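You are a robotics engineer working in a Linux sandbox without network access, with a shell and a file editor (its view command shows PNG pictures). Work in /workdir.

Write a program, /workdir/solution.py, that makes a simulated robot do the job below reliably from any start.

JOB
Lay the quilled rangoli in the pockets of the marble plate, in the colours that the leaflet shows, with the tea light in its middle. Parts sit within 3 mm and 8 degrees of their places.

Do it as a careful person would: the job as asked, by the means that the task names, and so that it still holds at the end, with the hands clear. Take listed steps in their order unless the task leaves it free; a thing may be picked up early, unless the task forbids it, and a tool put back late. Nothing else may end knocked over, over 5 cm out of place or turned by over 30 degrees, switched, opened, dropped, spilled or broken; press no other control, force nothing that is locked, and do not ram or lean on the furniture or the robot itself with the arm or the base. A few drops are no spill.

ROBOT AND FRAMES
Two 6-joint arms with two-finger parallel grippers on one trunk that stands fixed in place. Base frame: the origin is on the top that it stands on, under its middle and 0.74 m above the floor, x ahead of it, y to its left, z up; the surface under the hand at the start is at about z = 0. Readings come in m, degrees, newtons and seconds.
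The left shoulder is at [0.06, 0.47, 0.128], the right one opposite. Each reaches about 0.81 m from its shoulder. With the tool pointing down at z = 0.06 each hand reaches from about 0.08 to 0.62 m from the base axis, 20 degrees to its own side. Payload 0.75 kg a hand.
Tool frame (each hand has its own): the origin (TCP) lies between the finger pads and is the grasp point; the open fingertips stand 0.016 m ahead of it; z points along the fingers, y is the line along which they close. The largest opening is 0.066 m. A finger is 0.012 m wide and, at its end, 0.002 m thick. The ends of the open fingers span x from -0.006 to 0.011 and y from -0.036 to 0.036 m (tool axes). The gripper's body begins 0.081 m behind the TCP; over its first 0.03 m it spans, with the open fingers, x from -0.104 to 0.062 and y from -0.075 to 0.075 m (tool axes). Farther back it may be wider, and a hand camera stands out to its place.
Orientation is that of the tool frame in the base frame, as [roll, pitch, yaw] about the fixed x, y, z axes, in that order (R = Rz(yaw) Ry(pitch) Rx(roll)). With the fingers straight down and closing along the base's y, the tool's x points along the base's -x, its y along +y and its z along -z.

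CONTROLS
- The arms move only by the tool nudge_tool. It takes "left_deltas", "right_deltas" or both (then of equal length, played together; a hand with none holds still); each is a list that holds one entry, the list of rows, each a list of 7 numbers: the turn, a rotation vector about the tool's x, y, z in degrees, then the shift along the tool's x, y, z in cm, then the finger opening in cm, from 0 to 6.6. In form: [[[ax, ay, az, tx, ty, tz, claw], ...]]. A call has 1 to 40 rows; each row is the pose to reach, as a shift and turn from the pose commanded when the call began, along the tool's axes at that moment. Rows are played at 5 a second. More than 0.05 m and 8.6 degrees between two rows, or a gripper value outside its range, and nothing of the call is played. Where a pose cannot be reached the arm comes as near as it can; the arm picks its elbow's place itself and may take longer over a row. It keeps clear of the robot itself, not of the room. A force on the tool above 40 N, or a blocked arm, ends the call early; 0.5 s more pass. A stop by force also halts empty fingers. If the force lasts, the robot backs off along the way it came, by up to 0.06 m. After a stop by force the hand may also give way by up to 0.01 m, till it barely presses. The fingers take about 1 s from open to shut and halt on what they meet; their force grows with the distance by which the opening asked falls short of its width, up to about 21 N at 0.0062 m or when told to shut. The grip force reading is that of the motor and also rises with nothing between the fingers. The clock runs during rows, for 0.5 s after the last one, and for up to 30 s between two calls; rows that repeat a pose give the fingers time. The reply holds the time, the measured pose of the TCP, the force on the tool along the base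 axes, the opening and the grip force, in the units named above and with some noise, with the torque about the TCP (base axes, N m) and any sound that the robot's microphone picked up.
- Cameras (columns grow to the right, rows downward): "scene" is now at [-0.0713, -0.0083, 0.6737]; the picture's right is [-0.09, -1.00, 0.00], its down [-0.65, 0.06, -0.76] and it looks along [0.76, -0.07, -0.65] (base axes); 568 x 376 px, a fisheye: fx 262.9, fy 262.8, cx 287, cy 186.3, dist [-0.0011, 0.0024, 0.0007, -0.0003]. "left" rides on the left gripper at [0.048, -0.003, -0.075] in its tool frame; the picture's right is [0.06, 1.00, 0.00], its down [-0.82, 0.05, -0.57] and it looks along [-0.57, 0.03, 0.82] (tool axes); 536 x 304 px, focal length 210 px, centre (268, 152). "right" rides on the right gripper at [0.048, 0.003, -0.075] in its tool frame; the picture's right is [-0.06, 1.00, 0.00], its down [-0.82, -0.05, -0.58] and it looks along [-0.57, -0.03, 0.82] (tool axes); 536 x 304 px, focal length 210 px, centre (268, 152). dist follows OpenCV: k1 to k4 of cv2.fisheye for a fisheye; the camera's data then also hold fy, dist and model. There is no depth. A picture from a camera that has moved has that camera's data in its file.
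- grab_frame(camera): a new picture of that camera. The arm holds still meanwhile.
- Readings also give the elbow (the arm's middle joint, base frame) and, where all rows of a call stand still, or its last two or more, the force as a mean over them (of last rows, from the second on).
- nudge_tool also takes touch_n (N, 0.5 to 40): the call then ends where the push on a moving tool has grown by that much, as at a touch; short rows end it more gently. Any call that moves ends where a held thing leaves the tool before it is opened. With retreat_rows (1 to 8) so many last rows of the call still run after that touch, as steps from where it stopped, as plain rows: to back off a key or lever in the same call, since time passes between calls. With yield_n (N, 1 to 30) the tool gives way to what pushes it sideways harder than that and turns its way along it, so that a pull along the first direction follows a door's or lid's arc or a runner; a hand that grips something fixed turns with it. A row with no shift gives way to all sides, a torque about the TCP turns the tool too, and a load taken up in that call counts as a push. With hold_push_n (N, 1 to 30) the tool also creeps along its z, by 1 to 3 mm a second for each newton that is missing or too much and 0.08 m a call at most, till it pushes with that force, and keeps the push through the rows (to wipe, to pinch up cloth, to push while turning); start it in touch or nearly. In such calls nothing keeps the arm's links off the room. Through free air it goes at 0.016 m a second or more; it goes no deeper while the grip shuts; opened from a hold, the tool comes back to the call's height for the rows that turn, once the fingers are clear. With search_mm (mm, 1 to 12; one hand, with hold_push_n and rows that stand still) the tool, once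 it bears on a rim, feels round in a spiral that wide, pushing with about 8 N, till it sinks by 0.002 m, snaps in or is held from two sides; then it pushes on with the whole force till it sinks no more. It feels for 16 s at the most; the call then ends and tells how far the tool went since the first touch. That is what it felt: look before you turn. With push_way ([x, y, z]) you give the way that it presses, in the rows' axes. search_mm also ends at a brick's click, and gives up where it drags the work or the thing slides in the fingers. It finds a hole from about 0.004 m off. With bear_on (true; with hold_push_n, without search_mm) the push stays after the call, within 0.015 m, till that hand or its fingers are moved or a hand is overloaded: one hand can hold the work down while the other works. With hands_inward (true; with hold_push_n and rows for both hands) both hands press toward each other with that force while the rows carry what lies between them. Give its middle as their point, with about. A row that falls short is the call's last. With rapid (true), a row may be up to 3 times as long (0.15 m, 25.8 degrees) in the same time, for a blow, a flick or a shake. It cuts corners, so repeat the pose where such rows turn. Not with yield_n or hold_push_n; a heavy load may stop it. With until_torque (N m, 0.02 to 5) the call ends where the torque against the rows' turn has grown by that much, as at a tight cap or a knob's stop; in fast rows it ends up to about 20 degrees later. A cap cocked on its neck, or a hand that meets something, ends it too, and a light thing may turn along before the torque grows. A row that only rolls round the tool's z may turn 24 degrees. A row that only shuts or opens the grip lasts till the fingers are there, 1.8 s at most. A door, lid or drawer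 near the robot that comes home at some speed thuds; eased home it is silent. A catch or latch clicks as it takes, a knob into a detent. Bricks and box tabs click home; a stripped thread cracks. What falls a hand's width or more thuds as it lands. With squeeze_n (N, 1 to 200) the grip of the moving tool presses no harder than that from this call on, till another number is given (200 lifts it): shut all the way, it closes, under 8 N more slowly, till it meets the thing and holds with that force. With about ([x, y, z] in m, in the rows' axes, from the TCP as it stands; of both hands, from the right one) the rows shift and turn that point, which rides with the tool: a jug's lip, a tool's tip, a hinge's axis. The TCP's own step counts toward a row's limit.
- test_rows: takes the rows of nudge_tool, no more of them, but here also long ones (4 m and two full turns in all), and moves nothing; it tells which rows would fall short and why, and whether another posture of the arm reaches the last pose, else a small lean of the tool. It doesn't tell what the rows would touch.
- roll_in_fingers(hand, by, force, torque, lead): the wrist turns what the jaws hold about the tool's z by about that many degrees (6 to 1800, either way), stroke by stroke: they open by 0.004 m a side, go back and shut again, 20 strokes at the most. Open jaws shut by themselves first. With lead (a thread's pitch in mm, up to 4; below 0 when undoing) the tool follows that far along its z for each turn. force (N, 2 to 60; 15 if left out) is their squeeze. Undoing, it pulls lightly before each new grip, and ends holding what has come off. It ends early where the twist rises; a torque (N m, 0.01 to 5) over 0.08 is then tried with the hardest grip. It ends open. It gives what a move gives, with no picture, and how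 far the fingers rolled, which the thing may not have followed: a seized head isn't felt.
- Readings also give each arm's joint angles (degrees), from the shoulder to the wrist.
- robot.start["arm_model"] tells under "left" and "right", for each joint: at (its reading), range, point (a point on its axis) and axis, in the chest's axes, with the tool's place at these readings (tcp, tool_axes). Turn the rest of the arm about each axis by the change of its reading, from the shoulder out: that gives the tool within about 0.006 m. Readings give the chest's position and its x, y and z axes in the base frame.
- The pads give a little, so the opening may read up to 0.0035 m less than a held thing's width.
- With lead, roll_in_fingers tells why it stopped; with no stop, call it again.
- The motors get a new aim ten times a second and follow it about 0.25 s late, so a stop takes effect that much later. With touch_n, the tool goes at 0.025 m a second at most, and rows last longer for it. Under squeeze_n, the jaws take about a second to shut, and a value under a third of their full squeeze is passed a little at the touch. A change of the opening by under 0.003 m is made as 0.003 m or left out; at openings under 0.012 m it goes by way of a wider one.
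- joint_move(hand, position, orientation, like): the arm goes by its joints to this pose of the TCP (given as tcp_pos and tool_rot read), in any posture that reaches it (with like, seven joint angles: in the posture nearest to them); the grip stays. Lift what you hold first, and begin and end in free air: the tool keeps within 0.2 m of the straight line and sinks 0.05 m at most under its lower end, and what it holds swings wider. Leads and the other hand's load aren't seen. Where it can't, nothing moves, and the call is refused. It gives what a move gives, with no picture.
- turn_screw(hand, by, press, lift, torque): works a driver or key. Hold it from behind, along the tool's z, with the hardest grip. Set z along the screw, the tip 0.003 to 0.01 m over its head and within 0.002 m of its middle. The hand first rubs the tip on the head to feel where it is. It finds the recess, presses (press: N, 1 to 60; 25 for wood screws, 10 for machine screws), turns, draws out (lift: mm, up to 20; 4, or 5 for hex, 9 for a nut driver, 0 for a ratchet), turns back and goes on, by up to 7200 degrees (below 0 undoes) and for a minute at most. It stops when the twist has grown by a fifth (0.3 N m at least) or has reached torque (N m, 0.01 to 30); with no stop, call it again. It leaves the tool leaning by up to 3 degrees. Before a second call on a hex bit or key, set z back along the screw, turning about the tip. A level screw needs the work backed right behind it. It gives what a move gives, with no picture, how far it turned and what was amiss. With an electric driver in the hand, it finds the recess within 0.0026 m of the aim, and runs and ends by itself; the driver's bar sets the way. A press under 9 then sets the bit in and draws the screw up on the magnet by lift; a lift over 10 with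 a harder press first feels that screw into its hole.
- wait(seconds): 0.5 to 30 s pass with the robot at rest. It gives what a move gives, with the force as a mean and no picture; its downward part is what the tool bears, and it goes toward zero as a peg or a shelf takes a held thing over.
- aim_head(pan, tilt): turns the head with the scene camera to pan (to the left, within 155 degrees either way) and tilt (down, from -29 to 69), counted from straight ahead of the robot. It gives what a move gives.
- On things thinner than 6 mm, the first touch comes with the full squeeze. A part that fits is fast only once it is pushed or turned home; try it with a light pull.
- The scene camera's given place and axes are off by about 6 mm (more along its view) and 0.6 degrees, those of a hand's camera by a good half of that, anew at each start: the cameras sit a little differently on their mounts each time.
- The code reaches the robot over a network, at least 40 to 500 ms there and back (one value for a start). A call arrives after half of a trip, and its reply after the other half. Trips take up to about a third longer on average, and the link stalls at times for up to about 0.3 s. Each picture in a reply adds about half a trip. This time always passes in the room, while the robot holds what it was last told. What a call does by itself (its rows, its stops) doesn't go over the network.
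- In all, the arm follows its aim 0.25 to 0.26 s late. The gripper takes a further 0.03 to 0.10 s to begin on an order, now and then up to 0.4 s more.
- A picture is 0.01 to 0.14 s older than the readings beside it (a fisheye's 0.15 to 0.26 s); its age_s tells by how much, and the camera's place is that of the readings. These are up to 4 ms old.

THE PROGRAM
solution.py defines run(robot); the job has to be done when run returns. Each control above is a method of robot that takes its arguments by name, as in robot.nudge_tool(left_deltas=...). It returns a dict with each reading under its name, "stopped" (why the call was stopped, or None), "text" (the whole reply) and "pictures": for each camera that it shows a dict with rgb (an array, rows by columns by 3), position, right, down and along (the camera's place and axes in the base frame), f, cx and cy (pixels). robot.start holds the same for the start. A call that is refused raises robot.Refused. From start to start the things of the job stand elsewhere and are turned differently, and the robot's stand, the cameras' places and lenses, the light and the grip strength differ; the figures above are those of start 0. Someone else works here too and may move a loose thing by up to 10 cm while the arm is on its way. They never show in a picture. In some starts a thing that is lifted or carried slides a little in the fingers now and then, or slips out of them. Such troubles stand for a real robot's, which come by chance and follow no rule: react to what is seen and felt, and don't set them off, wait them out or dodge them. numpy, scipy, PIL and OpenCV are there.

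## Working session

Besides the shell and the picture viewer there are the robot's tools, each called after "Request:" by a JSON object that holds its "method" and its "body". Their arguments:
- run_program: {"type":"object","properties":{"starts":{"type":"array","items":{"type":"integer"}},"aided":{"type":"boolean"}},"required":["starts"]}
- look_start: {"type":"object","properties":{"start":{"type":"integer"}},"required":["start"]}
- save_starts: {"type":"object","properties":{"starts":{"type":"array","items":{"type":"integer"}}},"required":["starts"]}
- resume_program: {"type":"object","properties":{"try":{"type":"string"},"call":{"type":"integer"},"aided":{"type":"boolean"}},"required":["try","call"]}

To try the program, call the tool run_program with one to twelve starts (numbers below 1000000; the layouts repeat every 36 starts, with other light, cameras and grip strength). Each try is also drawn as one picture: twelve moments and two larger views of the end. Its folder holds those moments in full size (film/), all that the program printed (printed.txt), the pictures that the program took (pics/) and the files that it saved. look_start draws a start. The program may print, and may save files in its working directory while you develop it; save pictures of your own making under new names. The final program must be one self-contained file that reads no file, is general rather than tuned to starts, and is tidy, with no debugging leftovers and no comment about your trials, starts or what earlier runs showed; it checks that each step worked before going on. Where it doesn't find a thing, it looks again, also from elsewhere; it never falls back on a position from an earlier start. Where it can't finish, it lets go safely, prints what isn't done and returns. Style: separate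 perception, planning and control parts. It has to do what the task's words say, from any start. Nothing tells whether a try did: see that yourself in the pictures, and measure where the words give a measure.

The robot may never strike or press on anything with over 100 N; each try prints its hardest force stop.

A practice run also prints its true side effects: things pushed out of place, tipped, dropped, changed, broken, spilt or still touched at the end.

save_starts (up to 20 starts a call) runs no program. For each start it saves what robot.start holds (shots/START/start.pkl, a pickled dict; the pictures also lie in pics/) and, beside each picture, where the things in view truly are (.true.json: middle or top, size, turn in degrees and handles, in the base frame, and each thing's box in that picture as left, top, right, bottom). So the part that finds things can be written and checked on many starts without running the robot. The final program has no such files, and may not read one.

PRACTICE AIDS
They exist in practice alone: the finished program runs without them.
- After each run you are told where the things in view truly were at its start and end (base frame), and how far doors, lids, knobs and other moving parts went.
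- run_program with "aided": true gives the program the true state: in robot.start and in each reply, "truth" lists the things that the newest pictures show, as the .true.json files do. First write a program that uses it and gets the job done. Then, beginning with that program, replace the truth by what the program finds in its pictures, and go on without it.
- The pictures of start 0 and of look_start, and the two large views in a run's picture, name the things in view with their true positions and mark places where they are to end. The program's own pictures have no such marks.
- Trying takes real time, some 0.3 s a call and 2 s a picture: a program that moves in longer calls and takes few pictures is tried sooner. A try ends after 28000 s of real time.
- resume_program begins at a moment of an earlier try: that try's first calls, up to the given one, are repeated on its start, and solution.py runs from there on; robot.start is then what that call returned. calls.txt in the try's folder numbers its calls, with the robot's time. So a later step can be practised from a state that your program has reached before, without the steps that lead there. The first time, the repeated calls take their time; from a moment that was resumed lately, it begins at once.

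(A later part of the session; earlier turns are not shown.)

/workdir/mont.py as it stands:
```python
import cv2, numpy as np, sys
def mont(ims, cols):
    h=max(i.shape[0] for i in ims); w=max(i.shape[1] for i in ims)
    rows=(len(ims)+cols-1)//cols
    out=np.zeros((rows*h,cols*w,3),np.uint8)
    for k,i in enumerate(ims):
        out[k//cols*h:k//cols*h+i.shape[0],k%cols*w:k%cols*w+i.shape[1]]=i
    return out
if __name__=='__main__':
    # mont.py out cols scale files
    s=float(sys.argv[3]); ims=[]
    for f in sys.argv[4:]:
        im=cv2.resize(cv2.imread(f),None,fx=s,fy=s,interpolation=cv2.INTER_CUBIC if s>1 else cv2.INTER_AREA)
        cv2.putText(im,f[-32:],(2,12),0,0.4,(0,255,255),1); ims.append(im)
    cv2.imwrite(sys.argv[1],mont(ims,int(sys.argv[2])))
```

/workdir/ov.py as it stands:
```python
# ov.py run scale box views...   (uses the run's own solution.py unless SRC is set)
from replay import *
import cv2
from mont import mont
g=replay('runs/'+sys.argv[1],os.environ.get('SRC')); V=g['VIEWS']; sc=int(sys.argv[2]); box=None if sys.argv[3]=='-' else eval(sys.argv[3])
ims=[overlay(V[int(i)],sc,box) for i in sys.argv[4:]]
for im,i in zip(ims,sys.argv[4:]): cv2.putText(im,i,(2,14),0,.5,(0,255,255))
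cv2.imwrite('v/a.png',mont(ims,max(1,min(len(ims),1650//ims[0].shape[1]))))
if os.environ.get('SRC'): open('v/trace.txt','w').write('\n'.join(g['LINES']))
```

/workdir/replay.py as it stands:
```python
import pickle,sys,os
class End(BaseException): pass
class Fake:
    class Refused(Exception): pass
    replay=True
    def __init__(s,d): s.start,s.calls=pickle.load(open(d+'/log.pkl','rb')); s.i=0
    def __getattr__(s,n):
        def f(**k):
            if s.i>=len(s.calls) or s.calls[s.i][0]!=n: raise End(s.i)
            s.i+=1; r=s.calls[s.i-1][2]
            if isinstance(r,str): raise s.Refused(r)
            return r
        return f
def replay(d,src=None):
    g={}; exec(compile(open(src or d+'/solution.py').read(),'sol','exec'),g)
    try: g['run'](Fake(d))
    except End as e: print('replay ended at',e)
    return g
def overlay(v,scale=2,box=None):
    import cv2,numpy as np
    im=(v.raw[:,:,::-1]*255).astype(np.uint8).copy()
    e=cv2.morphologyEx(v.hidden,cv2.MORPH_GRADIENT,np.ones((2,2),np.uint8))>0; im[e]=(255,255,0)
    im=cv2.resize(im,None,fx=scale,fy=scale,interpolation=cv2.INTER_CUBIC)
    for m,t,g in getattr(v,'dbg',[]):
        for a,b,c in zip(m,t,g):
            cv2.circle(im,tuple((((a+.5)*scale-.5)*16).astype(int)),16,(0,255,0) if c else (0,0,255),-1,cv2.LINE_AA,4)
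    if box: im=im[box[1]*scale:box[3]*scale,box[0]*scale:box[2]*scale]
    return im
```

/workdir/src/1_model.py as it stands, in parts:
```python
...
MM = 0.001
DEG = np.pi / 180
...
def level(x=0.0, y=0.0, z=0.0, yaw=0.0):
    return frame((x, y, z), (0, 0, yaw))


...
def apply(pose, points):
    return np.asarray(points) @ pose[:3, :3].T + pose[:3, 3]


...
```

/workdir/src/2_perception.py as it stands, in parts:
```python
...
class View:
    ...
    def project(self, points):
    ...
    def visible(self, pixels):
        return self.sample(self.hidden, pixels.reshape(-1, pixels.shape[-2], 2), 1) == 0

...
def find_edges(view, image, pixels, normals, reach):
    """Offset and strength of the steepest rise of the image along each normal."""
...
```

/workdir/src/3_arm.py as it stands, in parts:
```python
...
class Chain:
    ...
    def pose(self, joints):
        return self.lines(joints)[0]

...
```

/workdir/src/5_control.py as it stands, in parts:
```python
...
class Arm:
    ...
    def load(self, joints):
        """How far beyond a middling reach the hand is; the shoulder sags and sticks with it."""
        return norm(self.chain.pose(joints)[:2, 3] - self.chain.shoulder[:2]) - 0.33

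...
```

```bash
cd /workdir && cat runs/011_start2/trace.txt | cut -c1-200
```

```text
[9|v1] sight left 597 1.00 -0.05 [-2.45 12.06 -3.65  1.    0.83  1.13]
[11|v2] sight left 569 1.00 -0.05 [-1.9   4.42 -0.2   0.13  0.15 -0.2 ]
[13|v3] sight left 475 1.00 -0.05 [-0.09 -0.03 -0.42  0.07 -0.07  0.08]
[15|v4] sight left 499 1.00 -0.06 [-0.1   0.12 -0.11  0.12 -0.23  0.03]
[17|v5] sight left 553 1.00 -0.05 [-0.07  0.21 -0.06  0.09  0.01 -0.03]
[19|v6] sight left 383 1.00 -0.06 [ 0.33  0.14  0.24  0.03 -0.   -0.01]
[21|v7] sight left 759 1.00 -0.07 [ 0.3  -0.25  0.18  0.02 -0.07  0.02]
[24|v8] sight right 563 0.99 -0.07 [-14.45 -10.89   6.12   0.05   2.83   0.87]
[26|v9] sight right 559 1.00 -0.07 [6.52 1.67 0.45 0.11 0.22 0.09]
[28|v10] sight right 436 1.00 -0.06 [ 0.66 -0.03  0.57 -0.07  0.27 -0.09]
[30|v11] sight right 414 0.99 -0.04 [-0.83 -0.42  0.38 -0.29 -0.36  0.04]
[32|v12] sight right 508 1.00 -0.07 [-0.37 -0.72 -0.26  0.15 -0.27  0.11]
[34|v13] sight right 339 1.00 -0.05 [ 1.34 -0.41  0.4   0.07 -0.1   0.02]
[36|v14] sight right 779 1.00 -0.06 [ 1.24 -0.51  0.04 -0.04 -0.1  -0.09]
[36|v14] calib 0.71 [273.41  -1.21  14.     0.     0.    -3.32] [ 0.08  0.06 -0.12 -0.15 -0.52 -0.13 -0.35  0.04 -0.53  0.32 -0.37 -0.19] [ 0.4   0.01 -0.12 -1.12 -0.37  0.46  0.    1.11  1.71  0.75 -
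[57|v23] loose holder 0.92@0.401,-0.241
[57|v23] loose pink petal 0.88@0.230,0.274 0.86@0.229,-0.205 0.86@0.288,0.277
[57|v23] loose orange petal 0.80@0.341,-0.209 0.80@0.285,-0.209 0.78@0.227,0.196
[57|v23] loose green leaf 0.89@0.345,-0.354 0.87@0.227,-0.294 0.84@0.285,-0.295 0.79@0.401,0.360 0.77@0.401,0.282 0.67@0.295,0.427
[57|v23] loose blue coil 0.90@0.338,0.298 0.89@0.229,-0.367 0.77@0.274,0.370
[57|v23] loose yellow coil 0.84@0.333,-0.458 0.66@0.348,0.220 0.62@0.215,-0.570 0.60@0.283,-0.579 0.55@0.285,-0.372 0.46@0.325,-0.596
[57|v23] loose tea light 0.89@0.411,-0.368
[57|v23] == holder right 0.11 0.00
[59|v24] inspect holder 0.92 120 1.00 1.17 [ 398.57 -246.28    4.31    0.07   -0.08    0.  ]
[61|v25] inspect holder 0.96 120 1.00 0.66 [ 398.73 -246.54    4.68    0.3    -0.15    0.  ]
[63|v25] at grip [ 0.41  0.44  0.08  0.04 -0.01  0.03]
[64|v25] gripped 55.40 10.50 [ 1.15  0.91  2.41 -0.06  0.38  0.03]
[65|v25] lifted 55.40
[68|v26] held 72 0.82 0.41 [-1.53 -0.12 -0.86 -0.88  0.56 -0.  ] y 1.26 w 55.40
[68|v26] plate 253 0.98 -0.05 [ 0.11 -0.17 -0.16 -0.04 -0.12 -0.05]
[69|v26]   down [-0.56  0.11 11.47 -0.14  0.14  0.09]
[70|v26]   down [ 0.67 -0.39  6.37 -0.18  0.06 -0.08]
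[71|v26]   trim [ 1.25  0.04  4.48 -0.   -0.03 -0.16]
[72|v26]   trim [ 0.28 -0.75  2.87 -0.09  0.02 -0.04]
[73|v26]   trim [ 0.13  0.47  2.59  0.18 -0.12 -0.03]
[74|v26]   trim [-0.18  0.55  2.39  0.18 -0.12 -0.03]
[75|v26]   in   [-0.77 -0.49 -0.13 -0.08  0.03 -0.02] [ 0.03  1.07  0.35 -0.15 -0.15  0.33]
[76|v26]   open [-1.18 -0.98 -1.54 -0.26  0.13 -0.02] 65.30
[77|v26]   up   [-2.07 -3.34 14.85 -0.9   0.43  0.23]
[78|v27] check 116 0.97 0.68 [ 0.49 -0.08 -3.2   0.15  0.11  0.51]
[79|v27] == pink petal left 0.88 0.00
[82|v28] inspect pink petal 0.91 96 1.00 0.78 [286.77 277.22   4.11   0.06  -0.03 -81.8 ]
[84|v29] inspect pink petal 0.91 96 1.00 0.58 [287.03 277.25   4.52   0.17  -0.11 -81.97]
[89|v29] at grip [-0.87  0.07  0.21 -0.14 -0.01 -0.32]
[90|v29] gripped 25.80 9.90 [ 0.12 -0.49 -0.21 -0.03  0.19 -0.42]
[91|v29] lifted 25.80
[95|v30] held 59 0.88 0.81 [ 0.91  0.25  0.05 -0.2   0.47  0.31] y -0.24 w 25.80
[95|v30] plate 238 1.00 -0.05 [ 0.2   0.26  0.12 -0.01 -0.07  0.03]
[96|v30]   down [ 0.21 -0.02 11.08 -0.08 -0.09 -0.09]
[97|v30]   down [-0.86 -0.05  7.88 -0.08  0.01  0.01]
[98|v30]   trim [ 0.26 -0.05  5.58 -0.08  0.01  0.  ]
[99|v30]   in   [ 0.12 -0.08  2.57 -0.08  0.01  0.  ] [ 0.12  0.76  0.21 -0.29  0.06 -0.05]
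[100|v30]   in   [ 0.12 -0.08 -0.84 -0.08  0.01 -0.  ] [ 0.15  0.76  0.21 -0.37 -0.1   0.01]
[101|v30]   open [ 0.03 -0.03 -0.84 -0.08  0.01 -0.  ] 35.70
[102|v30]   up   [ 4.1  -0.27 13.48 -0.08 -0.89  0.01]
[103|v31] check 96 1.00 0.07 [ 0.1   0.3  -1.54 -0.01  0.15  0.19]
[104|v31] == pink petal left 1.06 -8.00
[106|v32] inspect pink petal 0.89 96 1.00 0.43 [230.24 277.18   4.16   0.    -0.   -76.73]
[108|v33] inspect pink petal -0.19 0 0.00 0.00 [210.24 257.18   4.     0.     0.     0.  ]
[108|v33] == pink petal right 0.67 0.00
[111|v34] inspect pink petal 0.88 96 1.00 1.64 [ 227.08 -210.52    4.3    -0.02   -0.04   94.13]
[113|v35] inspect pink petal 0.89 96 1.00 1.28 [ 227.34 -210.83    5.42    0.15   -0.02   94.69]
[116|v35] at grip [-0.27  0.36  0.07  0.02 -0.15  0.01]
[117|v35] gripped 25.80 9.80 [ 0.03 -0.23  1.26  0.12  0.12  0.41]
[118|v35] lifted 25.80
[121|v36] held 61 0.94 -0.32 [-0.73  1.07  0.14  0.56 -0.43 -0.8 ] y 1.07 w 25.80
[121|v36] plate 132 1.00 -0.05 [ 0.43  0.1   0.21  0.03 -0.01 -0.02]
[122|v36]   down [-2.58  0.07 10.25 -0.18  0.04  0.03]
[123|v36]   down [ 0.79 -1.02  7.85 -0.1   0.05  0.04]
[124|v36]   trim [ 0.51 -1.01  5.03 -0.31  0.25  0.06]
[125|v36]   trim [0.26 0.64 5.15 0.1  0.06 0.15]
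[126|v36]   trim [ 0.45  1.2   5.26  0.2  -0.04  0.15]
[127|v36]   trim [ 0.6   0.9   5.19  0.04 -0.34 -0.24]
[128|v36]   in   [ 0.37  0.58  3.58  0.11 -0.24  0.18] [ 0.11  1.    0.3  -0.19  0.12  0.2 ]
[129|v36]   in   [-0.28  0.22  2.76  0.11 -0.04  0.18] [ 0.14  0.82  0.3  -0.19  0.18  0.05]
[130|v36]   in   [-0.18  0.17  2.46  0.21 -0.03  0.08] [ 0.14  0.51  0.3  -0.19  0.18 -0.05]
[131|v36]   in   [-0.29  0.27  2.46  0.21 -0.03  0.08] [ 0.15  0.2   0.4  -0.12  0.18 -0.14]
[132|v36]   in   [0.08 0.21 1.54 0.01 0.06 0.08] [ 0.15  0.2   0.4  -0.07  0.49 -0.25]
[133|v36]   in   [ 0.19  0.06  0.54  0.11  0.07 -0.01] [ 0.15  0.08  0.31  0.05  0.62 -0.33]
[134|v36]   open [ 0.77 -1.52 -0.47 -0.19  0.16 -0.1 ] 35.00
[135|v36]   up   [ 0.7  -1.55  9.61 -0.69  0.43 -0.38]
[136|v37] check 72 0.84 0.76 [-0.82  0.43  2.84  0.05 -0.06  2.05]
[137|v37] == orange petal left 0.68 0.00
[140|v38] inspect orange petal 0.80 96 1.00 0.64 [227.4  201.07   4.1   -0.04   0.07 -93.44]
[142|v39] inspect orange petal 0.82 93 0.97 0.68 [227.71 201.21   4.85   0.07  -0.03 -93.81]
[144|v39] at grip [-0.14  0.52  0.39  0.14  0.08 -0.17]
[145|v39] gripped 25.80 9.90 [-0.22 -0.59  1.58  0.13 -0.11  0.24]
[146|v39] lifted 25.80
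[149|v40] held 61 0.90 0.17 [-1.2   0.19  0.1  -0.08 -0.5   0.22] y 0.18 w 25.80
[149|v40] plate 105 1.00 -0.03 [ 0.36  0.15  0.1  -0.06  0.    0.03]
[150|v40]   down [-0.91  0.62 11.14 -0.31 -0.02  0.18]
[151|v40]   down [ 1.26  1.41  4.95  0.39 -0.24 -0.32]
[152|v40]   trim [-0.76 -0.19  4.9   0.09  0.07 -0.02]
[153|v40]   trim [-0.8  -0.75  4.91 -0.01  0.08  0.28]
[154|v40]   trim [-0.3  -0.36  4.74 -0.21  0.18  0.28]
[155|v40]   trim [ 0.2   0.38  4.7  -0.01 -0.03 -0.22]
[156|v40]   in   [-0.08  0.62  4.3   0.09  0.06 -0.22] [ 0.14  0.89  0.44 -0.01  0.09 -0.11]
[157|v40]   in   [-0.23 -0.13  1.2  -0.01  0.07  0.07] [ 0.14  0.89  0.44  0.06 -0.03 -0.11]
[158|v40]   in   [-0.69 -0.8  -0.18 -0.11  0.17  0.07] [ 0.14  0.87  0.25  0.18  0.01 -0.1 ]
[159|v40]   open [-0.77 -0.86 -0.08 -0.11  0.17  0.07] 35.70
[160|v40]   up   [ 0.76  1.06 14.86  0.39 -0.23 -0.01]
[161|v41] check 86 0.90 -0.07 [-1.24 -0.46  0.38  0.09 -0.01 -0.48]
[162|v41] == orange petal right 0.75 0.00
[165|v42] inspect orange petal 0.89 96 1.00 1.66 [ 341.17 -209.78    4.19    0.02    0.06   77.09]
[167|v43] inspect orange petal 0.84 95 0.99 1.84 [ 341.19 -210.27    4.27    0.23    0.24   77.42]
[169|v43] at grip [-0.    0.28  0.13 -0.23  0.14 -0.24]
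[170|v43] gripped 25.80 9.40 [ 0.32  0.42  1.53 -0.24  0.14 -0.25]
[171|v43] lifted 25.80
[174|v44] held 58 0.89 0.36 [-0.87  1.02  0.33  0.7  -0.48  0.03] y 1.02 w 25.80
[174|v44] plate 117 0.99 -0.02 [ 0.91  0.04  0.49  0.05 -0.11 -0.04]
[175|v44]   down [-0.86  0.14 11.59  0.1  -0.18  0.12]
[176|v44]   down [ 0.27  0.37  7.55 -0.1  -0.07 -0.25]
[177|v44]   trim [ 0.62  0.41  6.45 -0.11 -0.07 -0.24]
[178|v44]   trim [ 0.51 -0.73  3.26 -0.03  0.13  0.2 ]
[179|v44]   trim [ 0.69 -0.92  3.24 -0.12  0.04 -0.01]
[180|v44]   trim [ 0.6  -0.21  2.64 -0.12  0.03 -0.  ]
[181|v44]   in   [ 0.45  0.44  2.46 -0.02  0.03  0.09] [-0.22  0.7   0.49  0.06  0.3  -0.26]
[182|v44]   in   [ 0.77  0.41  0.86 -0.02 -0.05 -0.1 ] [-0.31  0.64  0.4   0.06  0.5  -0.26]
[183|v44]   in   [ 0.75  0.32 -0.24 -0.02 -0.15 -0.09] [-0.35  0.58  0.24 -0.07  0.81 -0.15]
[184|v44]   open [-0.59 -0.54 -0.43 -0.   -0.23 -0.39] 35.00
[185|v44]   up   [-2.23 -1.66 13.36 -0.18 -0.26 -0.39]
[186|v45] check 80 0.91 0.16 [-1.76  0.17  0.38 -0.2   0.01  0.95]
[187|v45] == orange petal right 1.03 0.00
[189|v46] inspect orange petal 0.90 96 1.00 1.65 [ 283.86 -210.91    4.1    -0.02    0.07  101.23]
[191|v47] inspect orange petal 0.85 96 1.00 1.36 [ 284.25 -210.91    5.15   -0.07    0.2   101.07]
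[196|v47] at grip [-0.07 -0.58  1.41  0.12 -0.01  0.05]
[197|v47] gripped 25.80 9.30 [-0.12 -0.27  0.69  0.02 -0.11  0.05]
[198|v47] lifted 25.80
[201|v48] held 51 0.75 1.22 [-1.99 -1.52  0.24  0.35  0.17 -1.92] y 1.52 w 25.80
[201|v48] plate 170 0.98 -0.05 [ 0.38 -0.47 -0.26 -0.07 -0.11 -0.01]
[202|v48]   down [-1.92  0.43 11.15  0.37  0.08 -0.1 ]
[203|v48]   down [-0.19  0.2   7.25  0.08 -0.04  0.03]
[204|v48]   trim [ 0.78  0.57  3.74 -0.13 -0.16 -0.04]
[205|v48]   trim [ 0.33  0.53  2.84  0.16 -0.05 -0.14]
[206|v48]   trim [ 0.14  0.    2.05  0.16  0.05 -0.04]
[207|v48]   in   [ 0.16 -0.67 -0.46 -0.03 -0.07 -0.02] [-0.07  0.86  0.26 -0.05  0.26  0.13]
[208|v48]   open [ 0.41 -0.85 -1.17 -0.03 -0.17 -0.02] 35.40
[209|v48]   up   [ 0.82 -0.16 14.72  0.39 -0.2   0.07]
[210|v49] check 88 0.92 0.12 [ 0.15 -0.36 -1.93  0.17  0.17  1.19]
[211|v49] == green leaf left 0.07 0.00
[214|v50] inspect green leaf 0.89 76 0.86 -0.28 [295.36 426.6   -0.33  -0.03  -0.   169.25]
[216|v51] inspect green leaf 0.88 76 0.86 -0.60 [295.56 426.91  -0.3   -0.05   0.09 169.47]
[219|v51] at grip [ 0.56 -0.1   0.5  -0.05 -0.04 -0.06]
[220|v51] gripped 22.30 10.00 [ 0.32 -0.27  0.98 -0.04 -0.24 -0.65]
[221|v51] lifted 22.80
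[224|v52] held 0 0.00 0.00 [-0.  0.  0.  0.  0.  0.] y 0.00 w 11.70
[224|v52] plate 33 0.35 0.07 [-0.27  0.01  0.92 -0.42 -0.21  0.38]
[225|v52]   down [-4.63  3.56 14.87  0.79  0.55  0.29]
[226|v52]   down [-0.44 -0.74  6.84 -0.29  0.02  0.18]
[227|v52]   trim [ 0.04 -0.32  4.75 -0.    0.13 -0.12]
[228|v52]   in   [ 0.3  -0.31  3.34  0.    0.03 -0.12] [-0.03  0.78  0.11 -0.17 -0.13 -0.09]
[229|v52]   in   [-0.12  0.14  0.84  0.    0.12 -0.12] [-0.03  0.75  0.11 -0.26 -0.13 -0.13]
[230|v52]   in   [ 1.98 -1.46 -3.37 -0.28 -0.29  0.37] [-0.    0.75  0.11 -0.3  -0.12  0.14]
[231|v52]   open [ 0.95 -6.39 -3.68 -0.59 -0.58  0.17] 27.40
[232|v52]   up   [ 5.52 -8.38 10.85 -0.98 -1.59  0.27]
[233|v53] check 0 0.00 0.00 [0. 0. 0. 0. 0. 0.]
[234|v53] == green leaf left 0.22 0.00
[236|v54] inspect green leaf -0.25 0 0.00 0.00 [381.19 261.54   0.     0.     0.    72.  ]
[236|v54] == green leaf left 0.68 0.00
[238|v55] inspect green leaf -0.25 0 0.00 0.00 [381.19 339.54   0.     0.     0.   162.  ]
[238|v55] == green leaf right 0.14 0.00
[241|v56] inspect green leaf -0.25 0 0.00 0.00 [ 347.02 -373.96    4.      0.      0.     72.  ]
[241|v56] == green leaf right 0.15 0.00
[243|v57] inspect green leaf -0.25 0 0.00 0.00 [ 206.94 -313.97    4.      0.      0.     18.  ]
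[243|v57] == green leaf right 0.49 0.00
[245|v58] inspect green leaf -0.25 0 0.00 0.00 [ 264.94 -315.22    4.      0.      0.      0.  ]
[245|v58] == blue coil left 0.00 0.00
[248|v59] inspect blue coil -0.25 0 0.00 0.00 [253.55 350.02   0.     0.     0.     0.  ]
[248|v59] == blue coil left 1.15 -8.00
[250|v60] inspect blue coil -0.25 0 0.00 0.00 [317.55 278.02   0.     0.     0.     0.  ]
[250|v60] == blue coil right 0.12 0.00
[253|v61] inspect blue coil -0.25 0 0.00 0.00 [ 216.78 -387.37    4.      0.      0.      0.  ]
[253|v61] == yellow coil left 0.09 0.00
[256|v62] inspect yellow coil -0.25 0 0.00 0.00 [327.55 200.02   0.     0.     0.     0.  ]
[256|v62] == yellow coil right 0.14 0.00
[259|v63] inspect yellow coil -0.25 0 0.00 0.00 [ 312.52 -477.96    4.      0.      0.      0.  ]
[259|v63] == yellow coil right 0.31 0.00
[261|v64] inspect yellow coil -0.25 0 0.00 0.00 [ 194.69 -590.47    0.      0.      0.      0.  ]
[261|v64] == tea light right 0.04 0.00
[263|v65] inspect tea light -0.25 37 0.41 -2.19 [ 401.7  -388.9    -0.24   -0.      0.01   -0.  ]
```

View /workdir/runs/011_start2/film.png

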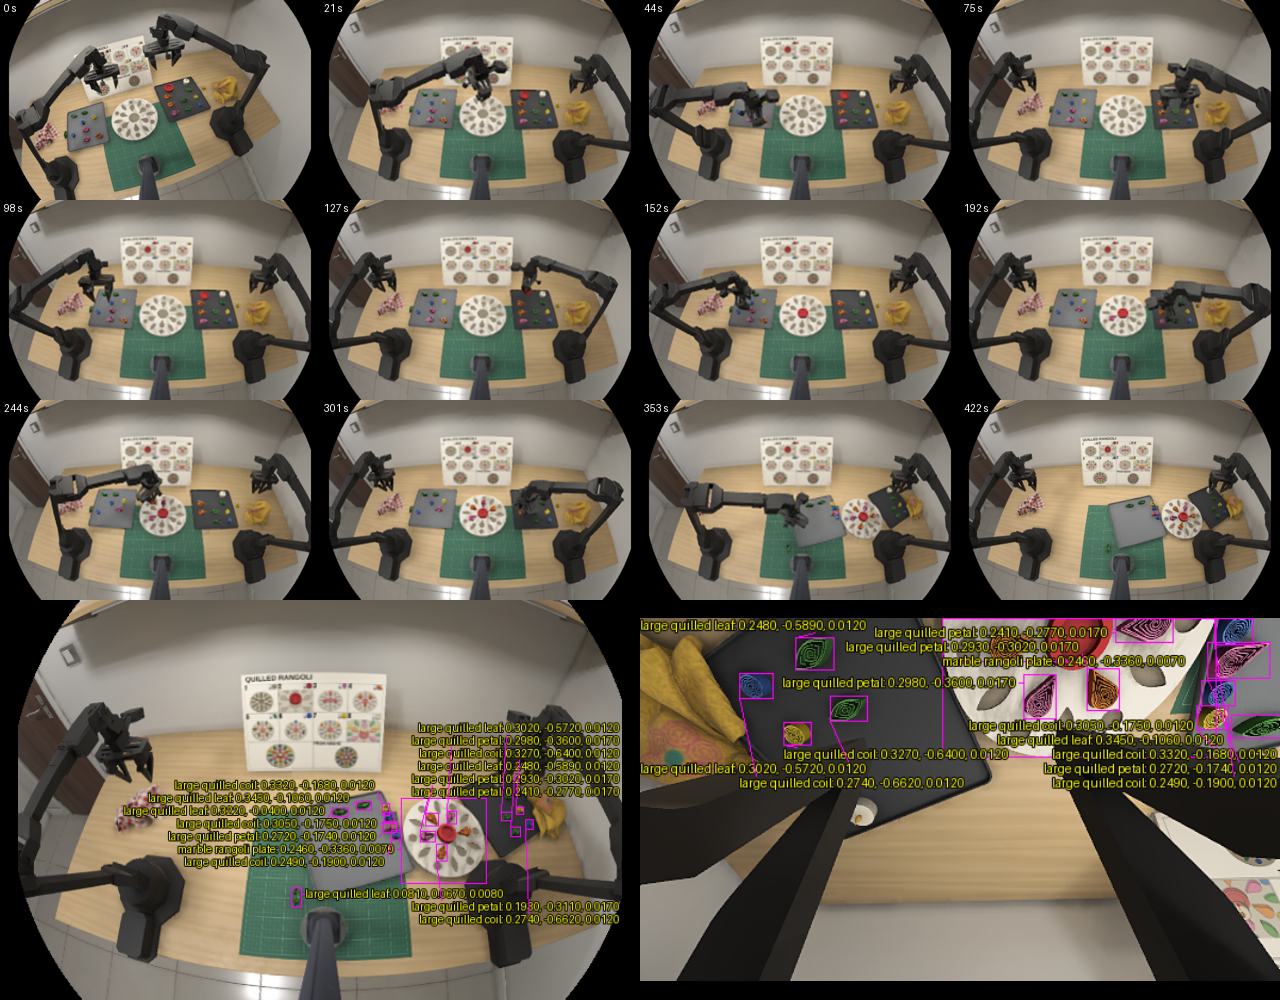

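```bash
cd /workdir && python3 ov.py 011_start2 1 - 32 33 50 51 52 49
```

```text
(no output)
```

View /workdir/v/a.png

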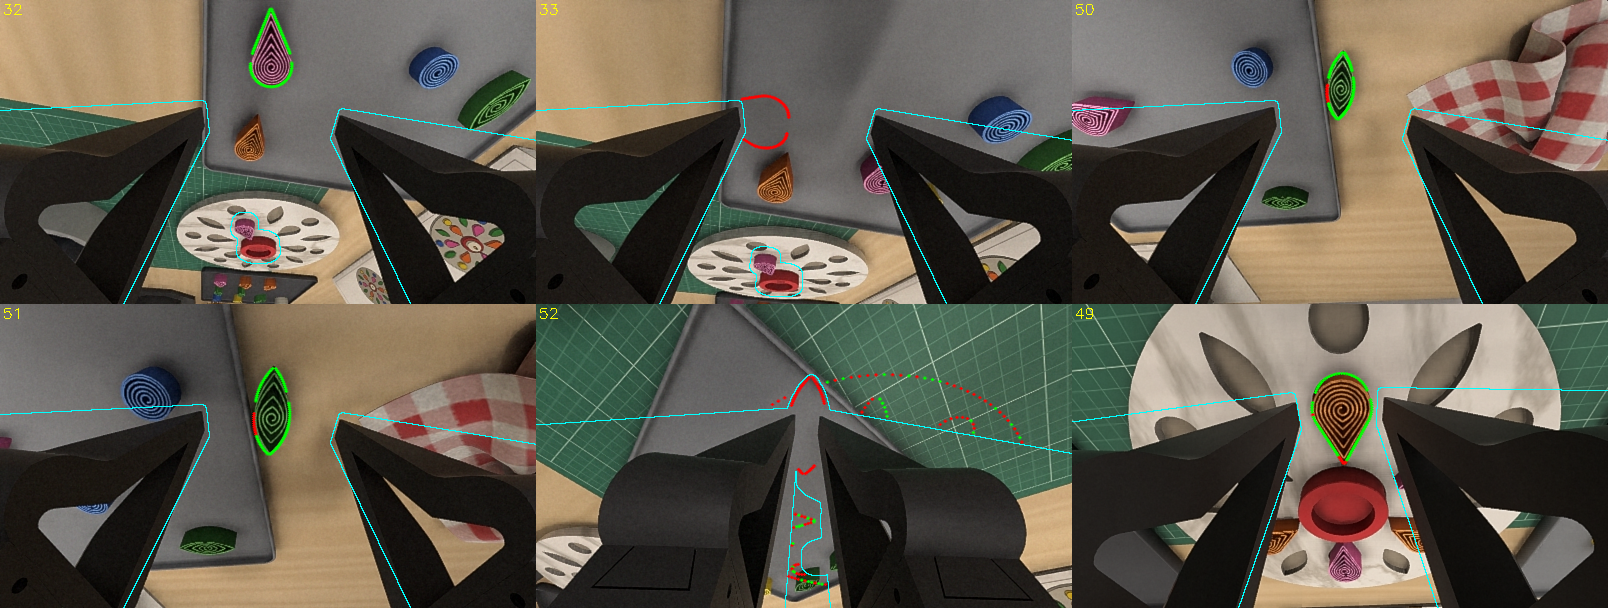

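```bash
cd /workdir && cat > t16.py <<'E'
from replay import *
import cv2, numpy as np
from mont import mont
g=replay('runs/011_start2'); V=g['VIEWS']
pickle.dump([(v.raw,v.pose,v.focal,v.centre) for v in V],open('v/views011.pkl','wb'))
ims=[]
for i,box in ((51,(180,100,330,304)),(50,(200,60,350,264)),(32,(150,20,300,224))):
    im=(np.clip(V[i].raw[:,:,::-1]*1.5,0,1)*255).astype(np.uint8)[box[1]:box[3],box[0]:box[2]]
    ims.append(cv2.resize(im,None,fx=3.6,fy=3.6,interpolation=cv2.INTER_CUBIC))
cv2.imwrite('v/a.png',mont(ims,3))
ims=[(np.clip(V[i].raw[:,:,::-1]*1.3,0,1)*255).astype(np.uint8) for i in range(16,24)]
cv2.imwrite('v/b.png',mont(ims,3))
E
python3 t16.py
```

```text
(no output)
```

View /workdir/v/a.png

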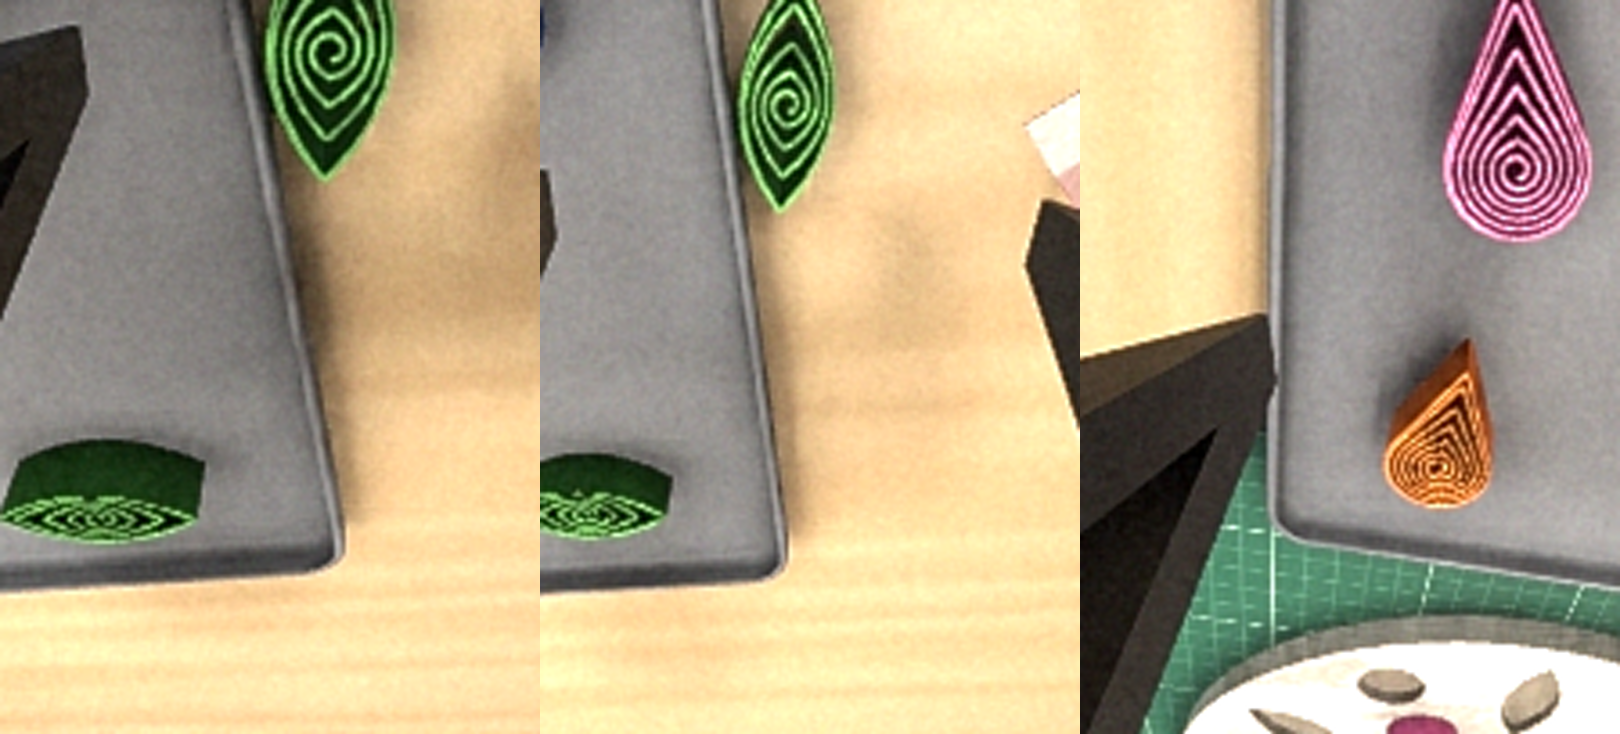

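View /workdir/v/b.png

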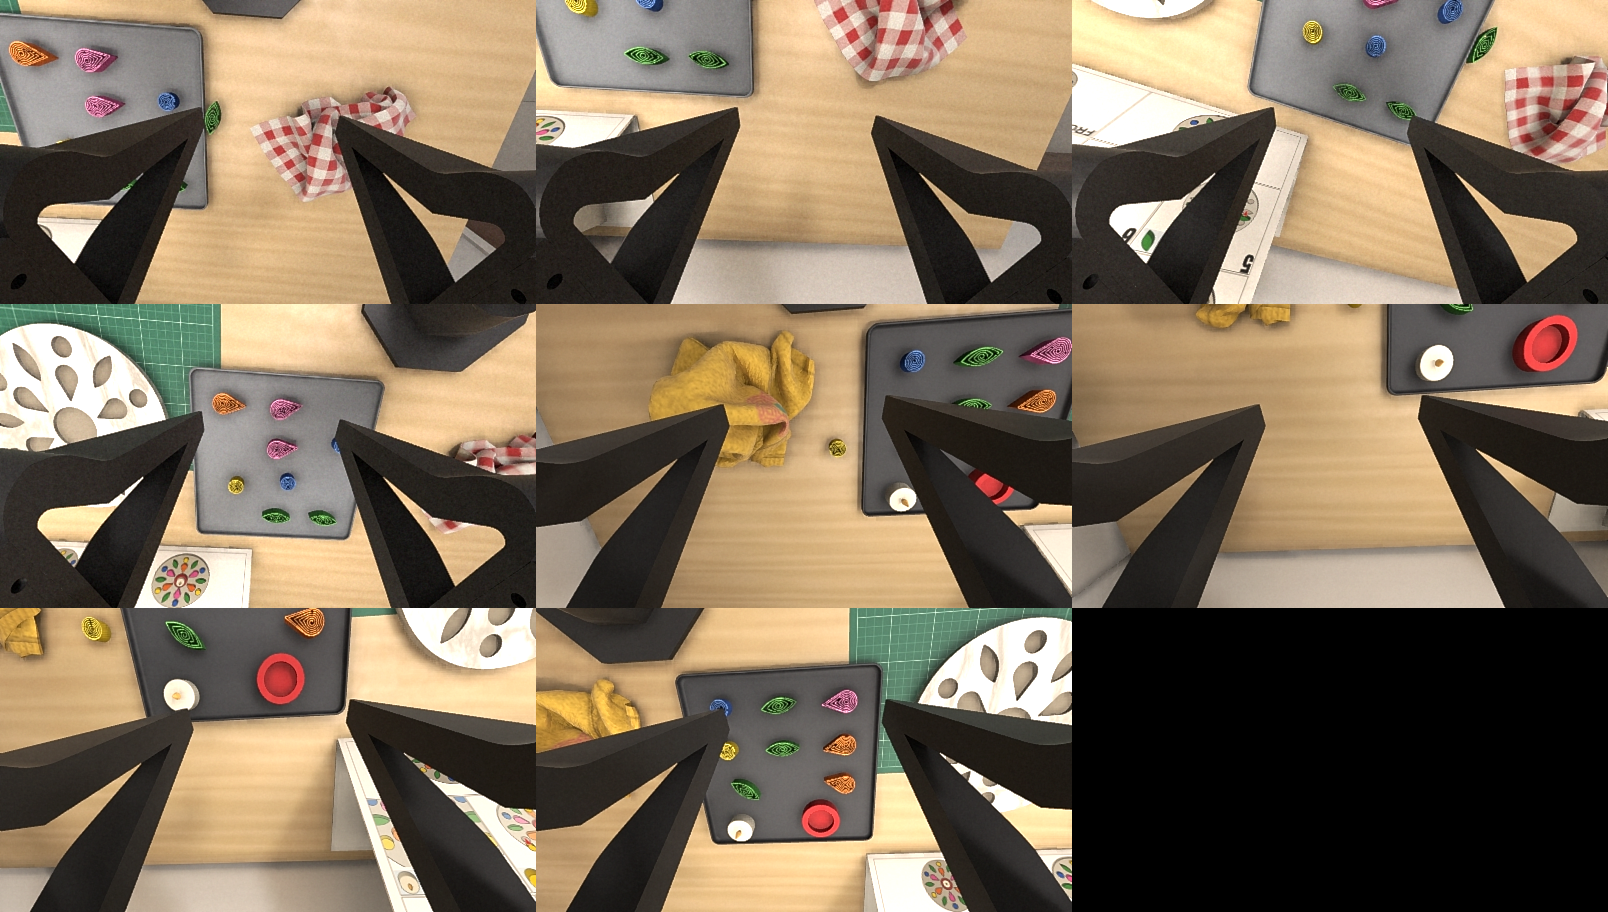

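```bash
cd /workdir && cat > t17.py <<'E'
from replay import *
import cv2, numpy as np
from mont import mont
from scipy.optimize import least_squares
g=replay('runs/011_start2'); V=g['VIEWS']; globals().update({k:g[k] for k in 'level apply find_edges inv norm MM DEG'.split()})
def pts(p,n=30):
    x,y,yaw,a,b,h=p; t=np.linspace(-.88,.88,n); o=np.ones(n)
    P=np.vstack([np.c_[a*o,b*t],np.c_[-a*o,b*t],np.c_[a*t,b*o],np.c_[a*t,-b*o]])
    N=np.repeat([[1,0,0],[-1,0,0],[0,1,0],[0,-1,0]],n,0)
    T=level(x,y,0,yaw)
    return apply(T,np.c_[P,np.full(len(P),h)]),N@T[:3,:3].T
for views,p in (([16,17,18,19,28,29,32,33,38,39,50,51],[.31,.29,-3*DEG,.125,.125,.01]),([20,21,22,23,24,25,34,35,42,43,46,47],[.315,-.295,-3*DEG,.125,.125,.01])):
    p=np.array(p)
    for reach in (20,12,8,5,3,2):
        obs=[]
        for i in views:
            v=V[i]; P,N=pts(p); px=v.project(P); al=v.project(P+1e-4*np.cross([0,0,1],N))-px
            ac=np.c_[al[:,1],-al[:,0]]; ac/=norm(ac,axis=1)[:,None]; ac*=np.sign(((v.project(P+1e-4*N)-px)*ac).sum(1))[:,None]
            ok=v.visible(px+4*ac)[0]&v.visible(px-4*ac)[0]&(((v.pose[:3,3]-P)*N).sum(1)<0.0)&(apply(inv(v.pose),P)[:,2]>.03)
            if ok.sum()<3: continue
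            img=v.linear[...,0] if reach<6 else v.hsv[...,1]
            off,st=find_edges(v,img,px[ok],ac[ok],reach)
            good=st>(0.04 if reach<6 else 0.02)
            idx=np.where(ok)[0][good]; obs.append((v,idx,(px[ok]+off[:,None]*ac[ok])[good],ac[ok][good],i))
        def res(p):
            P,_=pts(p); return np.concatenate([((v.project(P[idx])-t)*a).sum(1) for v,idx,t,a,_ in obs])
        r=least_squares(res,p,loss='cauchy',f_scale=reach/4,x_scale=.001); p=r.x
        print(reach,p*[1e3,1e3,1/DEG,1e3,1e3,1e3],np.median(abs(r.fun)),len(r.fun))
E
python3 t17.py
```

```text
20 [314.24 284.79  -0.14 130.49 130.67  11.36] 0.4419087818855197 443
12 [314.6  284.88  -0.08 130.22 130.23  11.41] 0.4134163706829259 421
8 [314.62 284.81  -0.07 130.23 130.19  11.4 ] 0.41145621724847947 422
5 [315.08 284.97  -0.18 128.68 128.89  12.49] 0.7251409325105457 413
3 [315.53 285.    -0.38 128.47 128.69  12.27] 0.5637389902537384 408
2 [315.64 285.46  -0.47 128.42 128.33  12.17] 0.4816240243484209 407
20 [ 314.45 -293.7    -0.22  129.43  128.83   11.61] 0.6802715271405296 447
12 [ 314.25 -293.51   -0.11  129.23  128.28   11.75] 0.5439204816467169 438
8 [ 314.22 -293.45   -0.14  129.29  128.26   11.76] 0.5235170036672454 434
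5 [ 314.24 -294.03   -0.2   130.11  129.58   12.22] 0.38811103923033363 400
3 [ 314.2  -294.     -0.21  130.11  129.56   12.24] 0.41005405943008344 395
2 [ 314.15 -293.95   -0.24  130.11  129.54   12.29] 0.3599072472449932 392
```

```bash
cd /workdir && ls shots | tr '\n' ' '; ls shots/0 shots/0/pics; python3 -c "
import json
d=json.load(open('shots/2/pics/000_scene.true.json')); print(str(d)[:900])"; cat t12.py; cat t13.py
```

```text
0 1 10 11 12 13 14 15 16 17 18 19 2 20 21 22 23 24 25 26 27 28 29 3 30 31 32 33 34 35 4 5 6 7 8 9 shots/0:
pics
start.pkl

shots/0/pics:
000_left.json
000_left.png
000_left.true.json
000_right.json
000_right.png
000_right.true.json
000_scene.json
000_scene.png
000_scene.true.json
{'time_s': 0.0, 'things': [{'name': 'marble rangoli plate', 'centre': [0.27, -0.002, 0.007], 'size': [0.25, 0.25, 0.014], 'yaw': -93.0, 'tilt': 0, 'foot_top_z': [0.0, 0.014], 'box': [192, 185, 279, 266]}, {'name': 'large quilled petal', 'centre': [0.281, 0.285, 0.012], 'size': [0.044, 0.027, 0.015], 'yaw': -81.0, 'tilt': 0, 'foot_top_z': [0.004, 0.019], 'box': [136, 238, 151, 250]}, {'name': 'large quilled leaf', 'centre': [0.289, 0.427, 0.008], 'size': [0.046, 0.019, 0.015], 'yaw': -9.0, 'tilt': 0, 'foot_top_z': [0.0, 0.015], 'box': [102, 245, 110, 261]}, {'name': 'large quilled coil', 'centre': [0.334, 0.298, 0.012], 'size': [0.023, 0.023, 0.015], 'yaw': -59.0, 'tilt': 0, 'foot_top_z': [0.004, 0.019], 'box': [135, 226, 144, 236]}, {'name': 'large quilled petal', 'centre': [0.224, 0.209, 0.012], 'size': [0.044, 0.027, 0.015], 'yaw': -93.0, 'tilt': 0, 'foot_top_z': [0.004, 0.019], 'box':
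import pickle,json,time,sys
exec(open('src/1_model.py').read()+open('src/2_perception.py').read())
from mont import mont
np.set_printoptions(precision=3,suppress=True,linewidth=200)
ims=[]
N={'holder':1,'green leaf':6,'tea light':1}
for s in range(36):
    st=pickle.load(open(f'shots/{s}/start.pkl','rb')); p=st['pictures']['scene']
    th=json.load(open(f'shots/{s}/pics/000_scene.true.json'))['things']
    t0=time.time()
    v=View(p,camera_pose(p)); sc,P=match_plate(v,(0.3,0),0.22); w=marble_colour(v,P); v.balance(w)
    lf=find_leaflet(v,P)
    pl=[t for t in th if 'plate' in t['name']][0]
    out=f"{s} pl {sc:.2f} {((P[:2,3]-pl['centre'][:2])*1000).round()} {wrap(yaw_of(P)/DEG-pl['yaw']-30,60):.0f} lf "+('None' if lf is None else f"{lf[0][0,3]-P[0,3]:.3f} {lf[0][1,3]-P[1,3]:.3f} {yaw_of(lf[0])/DEG:.0f} {lf[1]:.3f}")
    im=np.ascontiguousarray(cv2.resize(p['rgb'][:,:,::-1],None,fx=1.5,fy=1.5))
    for k in KINDS:
        ps=find_parts(v,k); n=N.get(k,3)
        out+=f" |{k[:2]} {min(len(ps),n)}:{ps[:n][-1].score if ps else 0:.2f}"+(f"/{ps[n].score:.2f}" if len(ps)>n else '')
        for i,q in enumerate(ps):
            u=v.project(apply(q.pose,corners(KINDS[k].shape)))*1.5
            cv2.polylines(im,[cv2.convexHull(u.astype(np.int32))],True,(255,255,255) if i<n else (0,0,255))
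    if lf: 
        u=v.project(apply(lf[0],[[0,y,0] for y in np.linspace(-lf[1],lf[1],9)]))*1.5; cv2.polylines(im,[u.astype(np.int32)],False,(0,0,255))
    print(out,f'{time.time()-t0:.1f}s'); ims.append(im[270:530,100:780])
cv2.imwrite('v/a.png',mont(ims[:12],2))
import pickle,json,time,sys
exec(''.join(open(f'src/{n}.py').read() for n in ('1_model','2_perception','3_arm','4_planning')))
np.set_printoptions(precision=3,suppress=True,linewidth=200)
for s in range(0,36):
    st=pickle.load(open(f'shots/{s}/start.pkl','rb')); p=st['pictures']['scene']
    if s==0: print([k for k in st], [k for k in st['pictures']['left']])
    th=json.load(open(f'shots/{s}/pics/000_scene.true.json'))['things']
    t0=time.time()
    v=View(p,camera_pose(p)); sc,P=match_plate(v,(0.3,0),0.22); v.balance(marble_colour(v,P))
    lf=find_leaflet(v,P)
    ch={h:Chain(st,h) for h in ('left','right')}; pl=Planner(ch); pl.set_leaflet(lf)
    side={'holder':'R','pink petal':'LLR','orange petal':'LRR','green leaf':'LLLRRR','blue coil':'LLR','yellow coil':'LRR','tea light':'R'}
    rng=np.random.default_rng(s); out=''
    for step in STEPS:
        k=step[0].kind; parts=[Part(k,level(rng.uniform(.25,.45),rng.uniform(.22,.4)*(1 if c=='L' else -1)+P[1,3],.004,rng.uniform(-3,3)),1) for c in side[k]]; pk=list(step)
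        while pk:
            a,b,m=pl.assign(parts,pk,P); parts=[x for x in parts if x is not a]; pk.remove(b)
            out+=f"{m.hand[0]}{m.lean/DEG:.0f}" if m.hand else 'XX'
            if not m.hand:
                g,m=pl.relay(a,b,P,[(.12,y) for y in(-.12,0,.12)]); out+=f'({m.cost:.0f})'
            out+=' '
        out+='|'
    print(s,P[:2,3],round(yaw_of(P)/DEG),out,f'{time.time()-t0:.1f}s')
```

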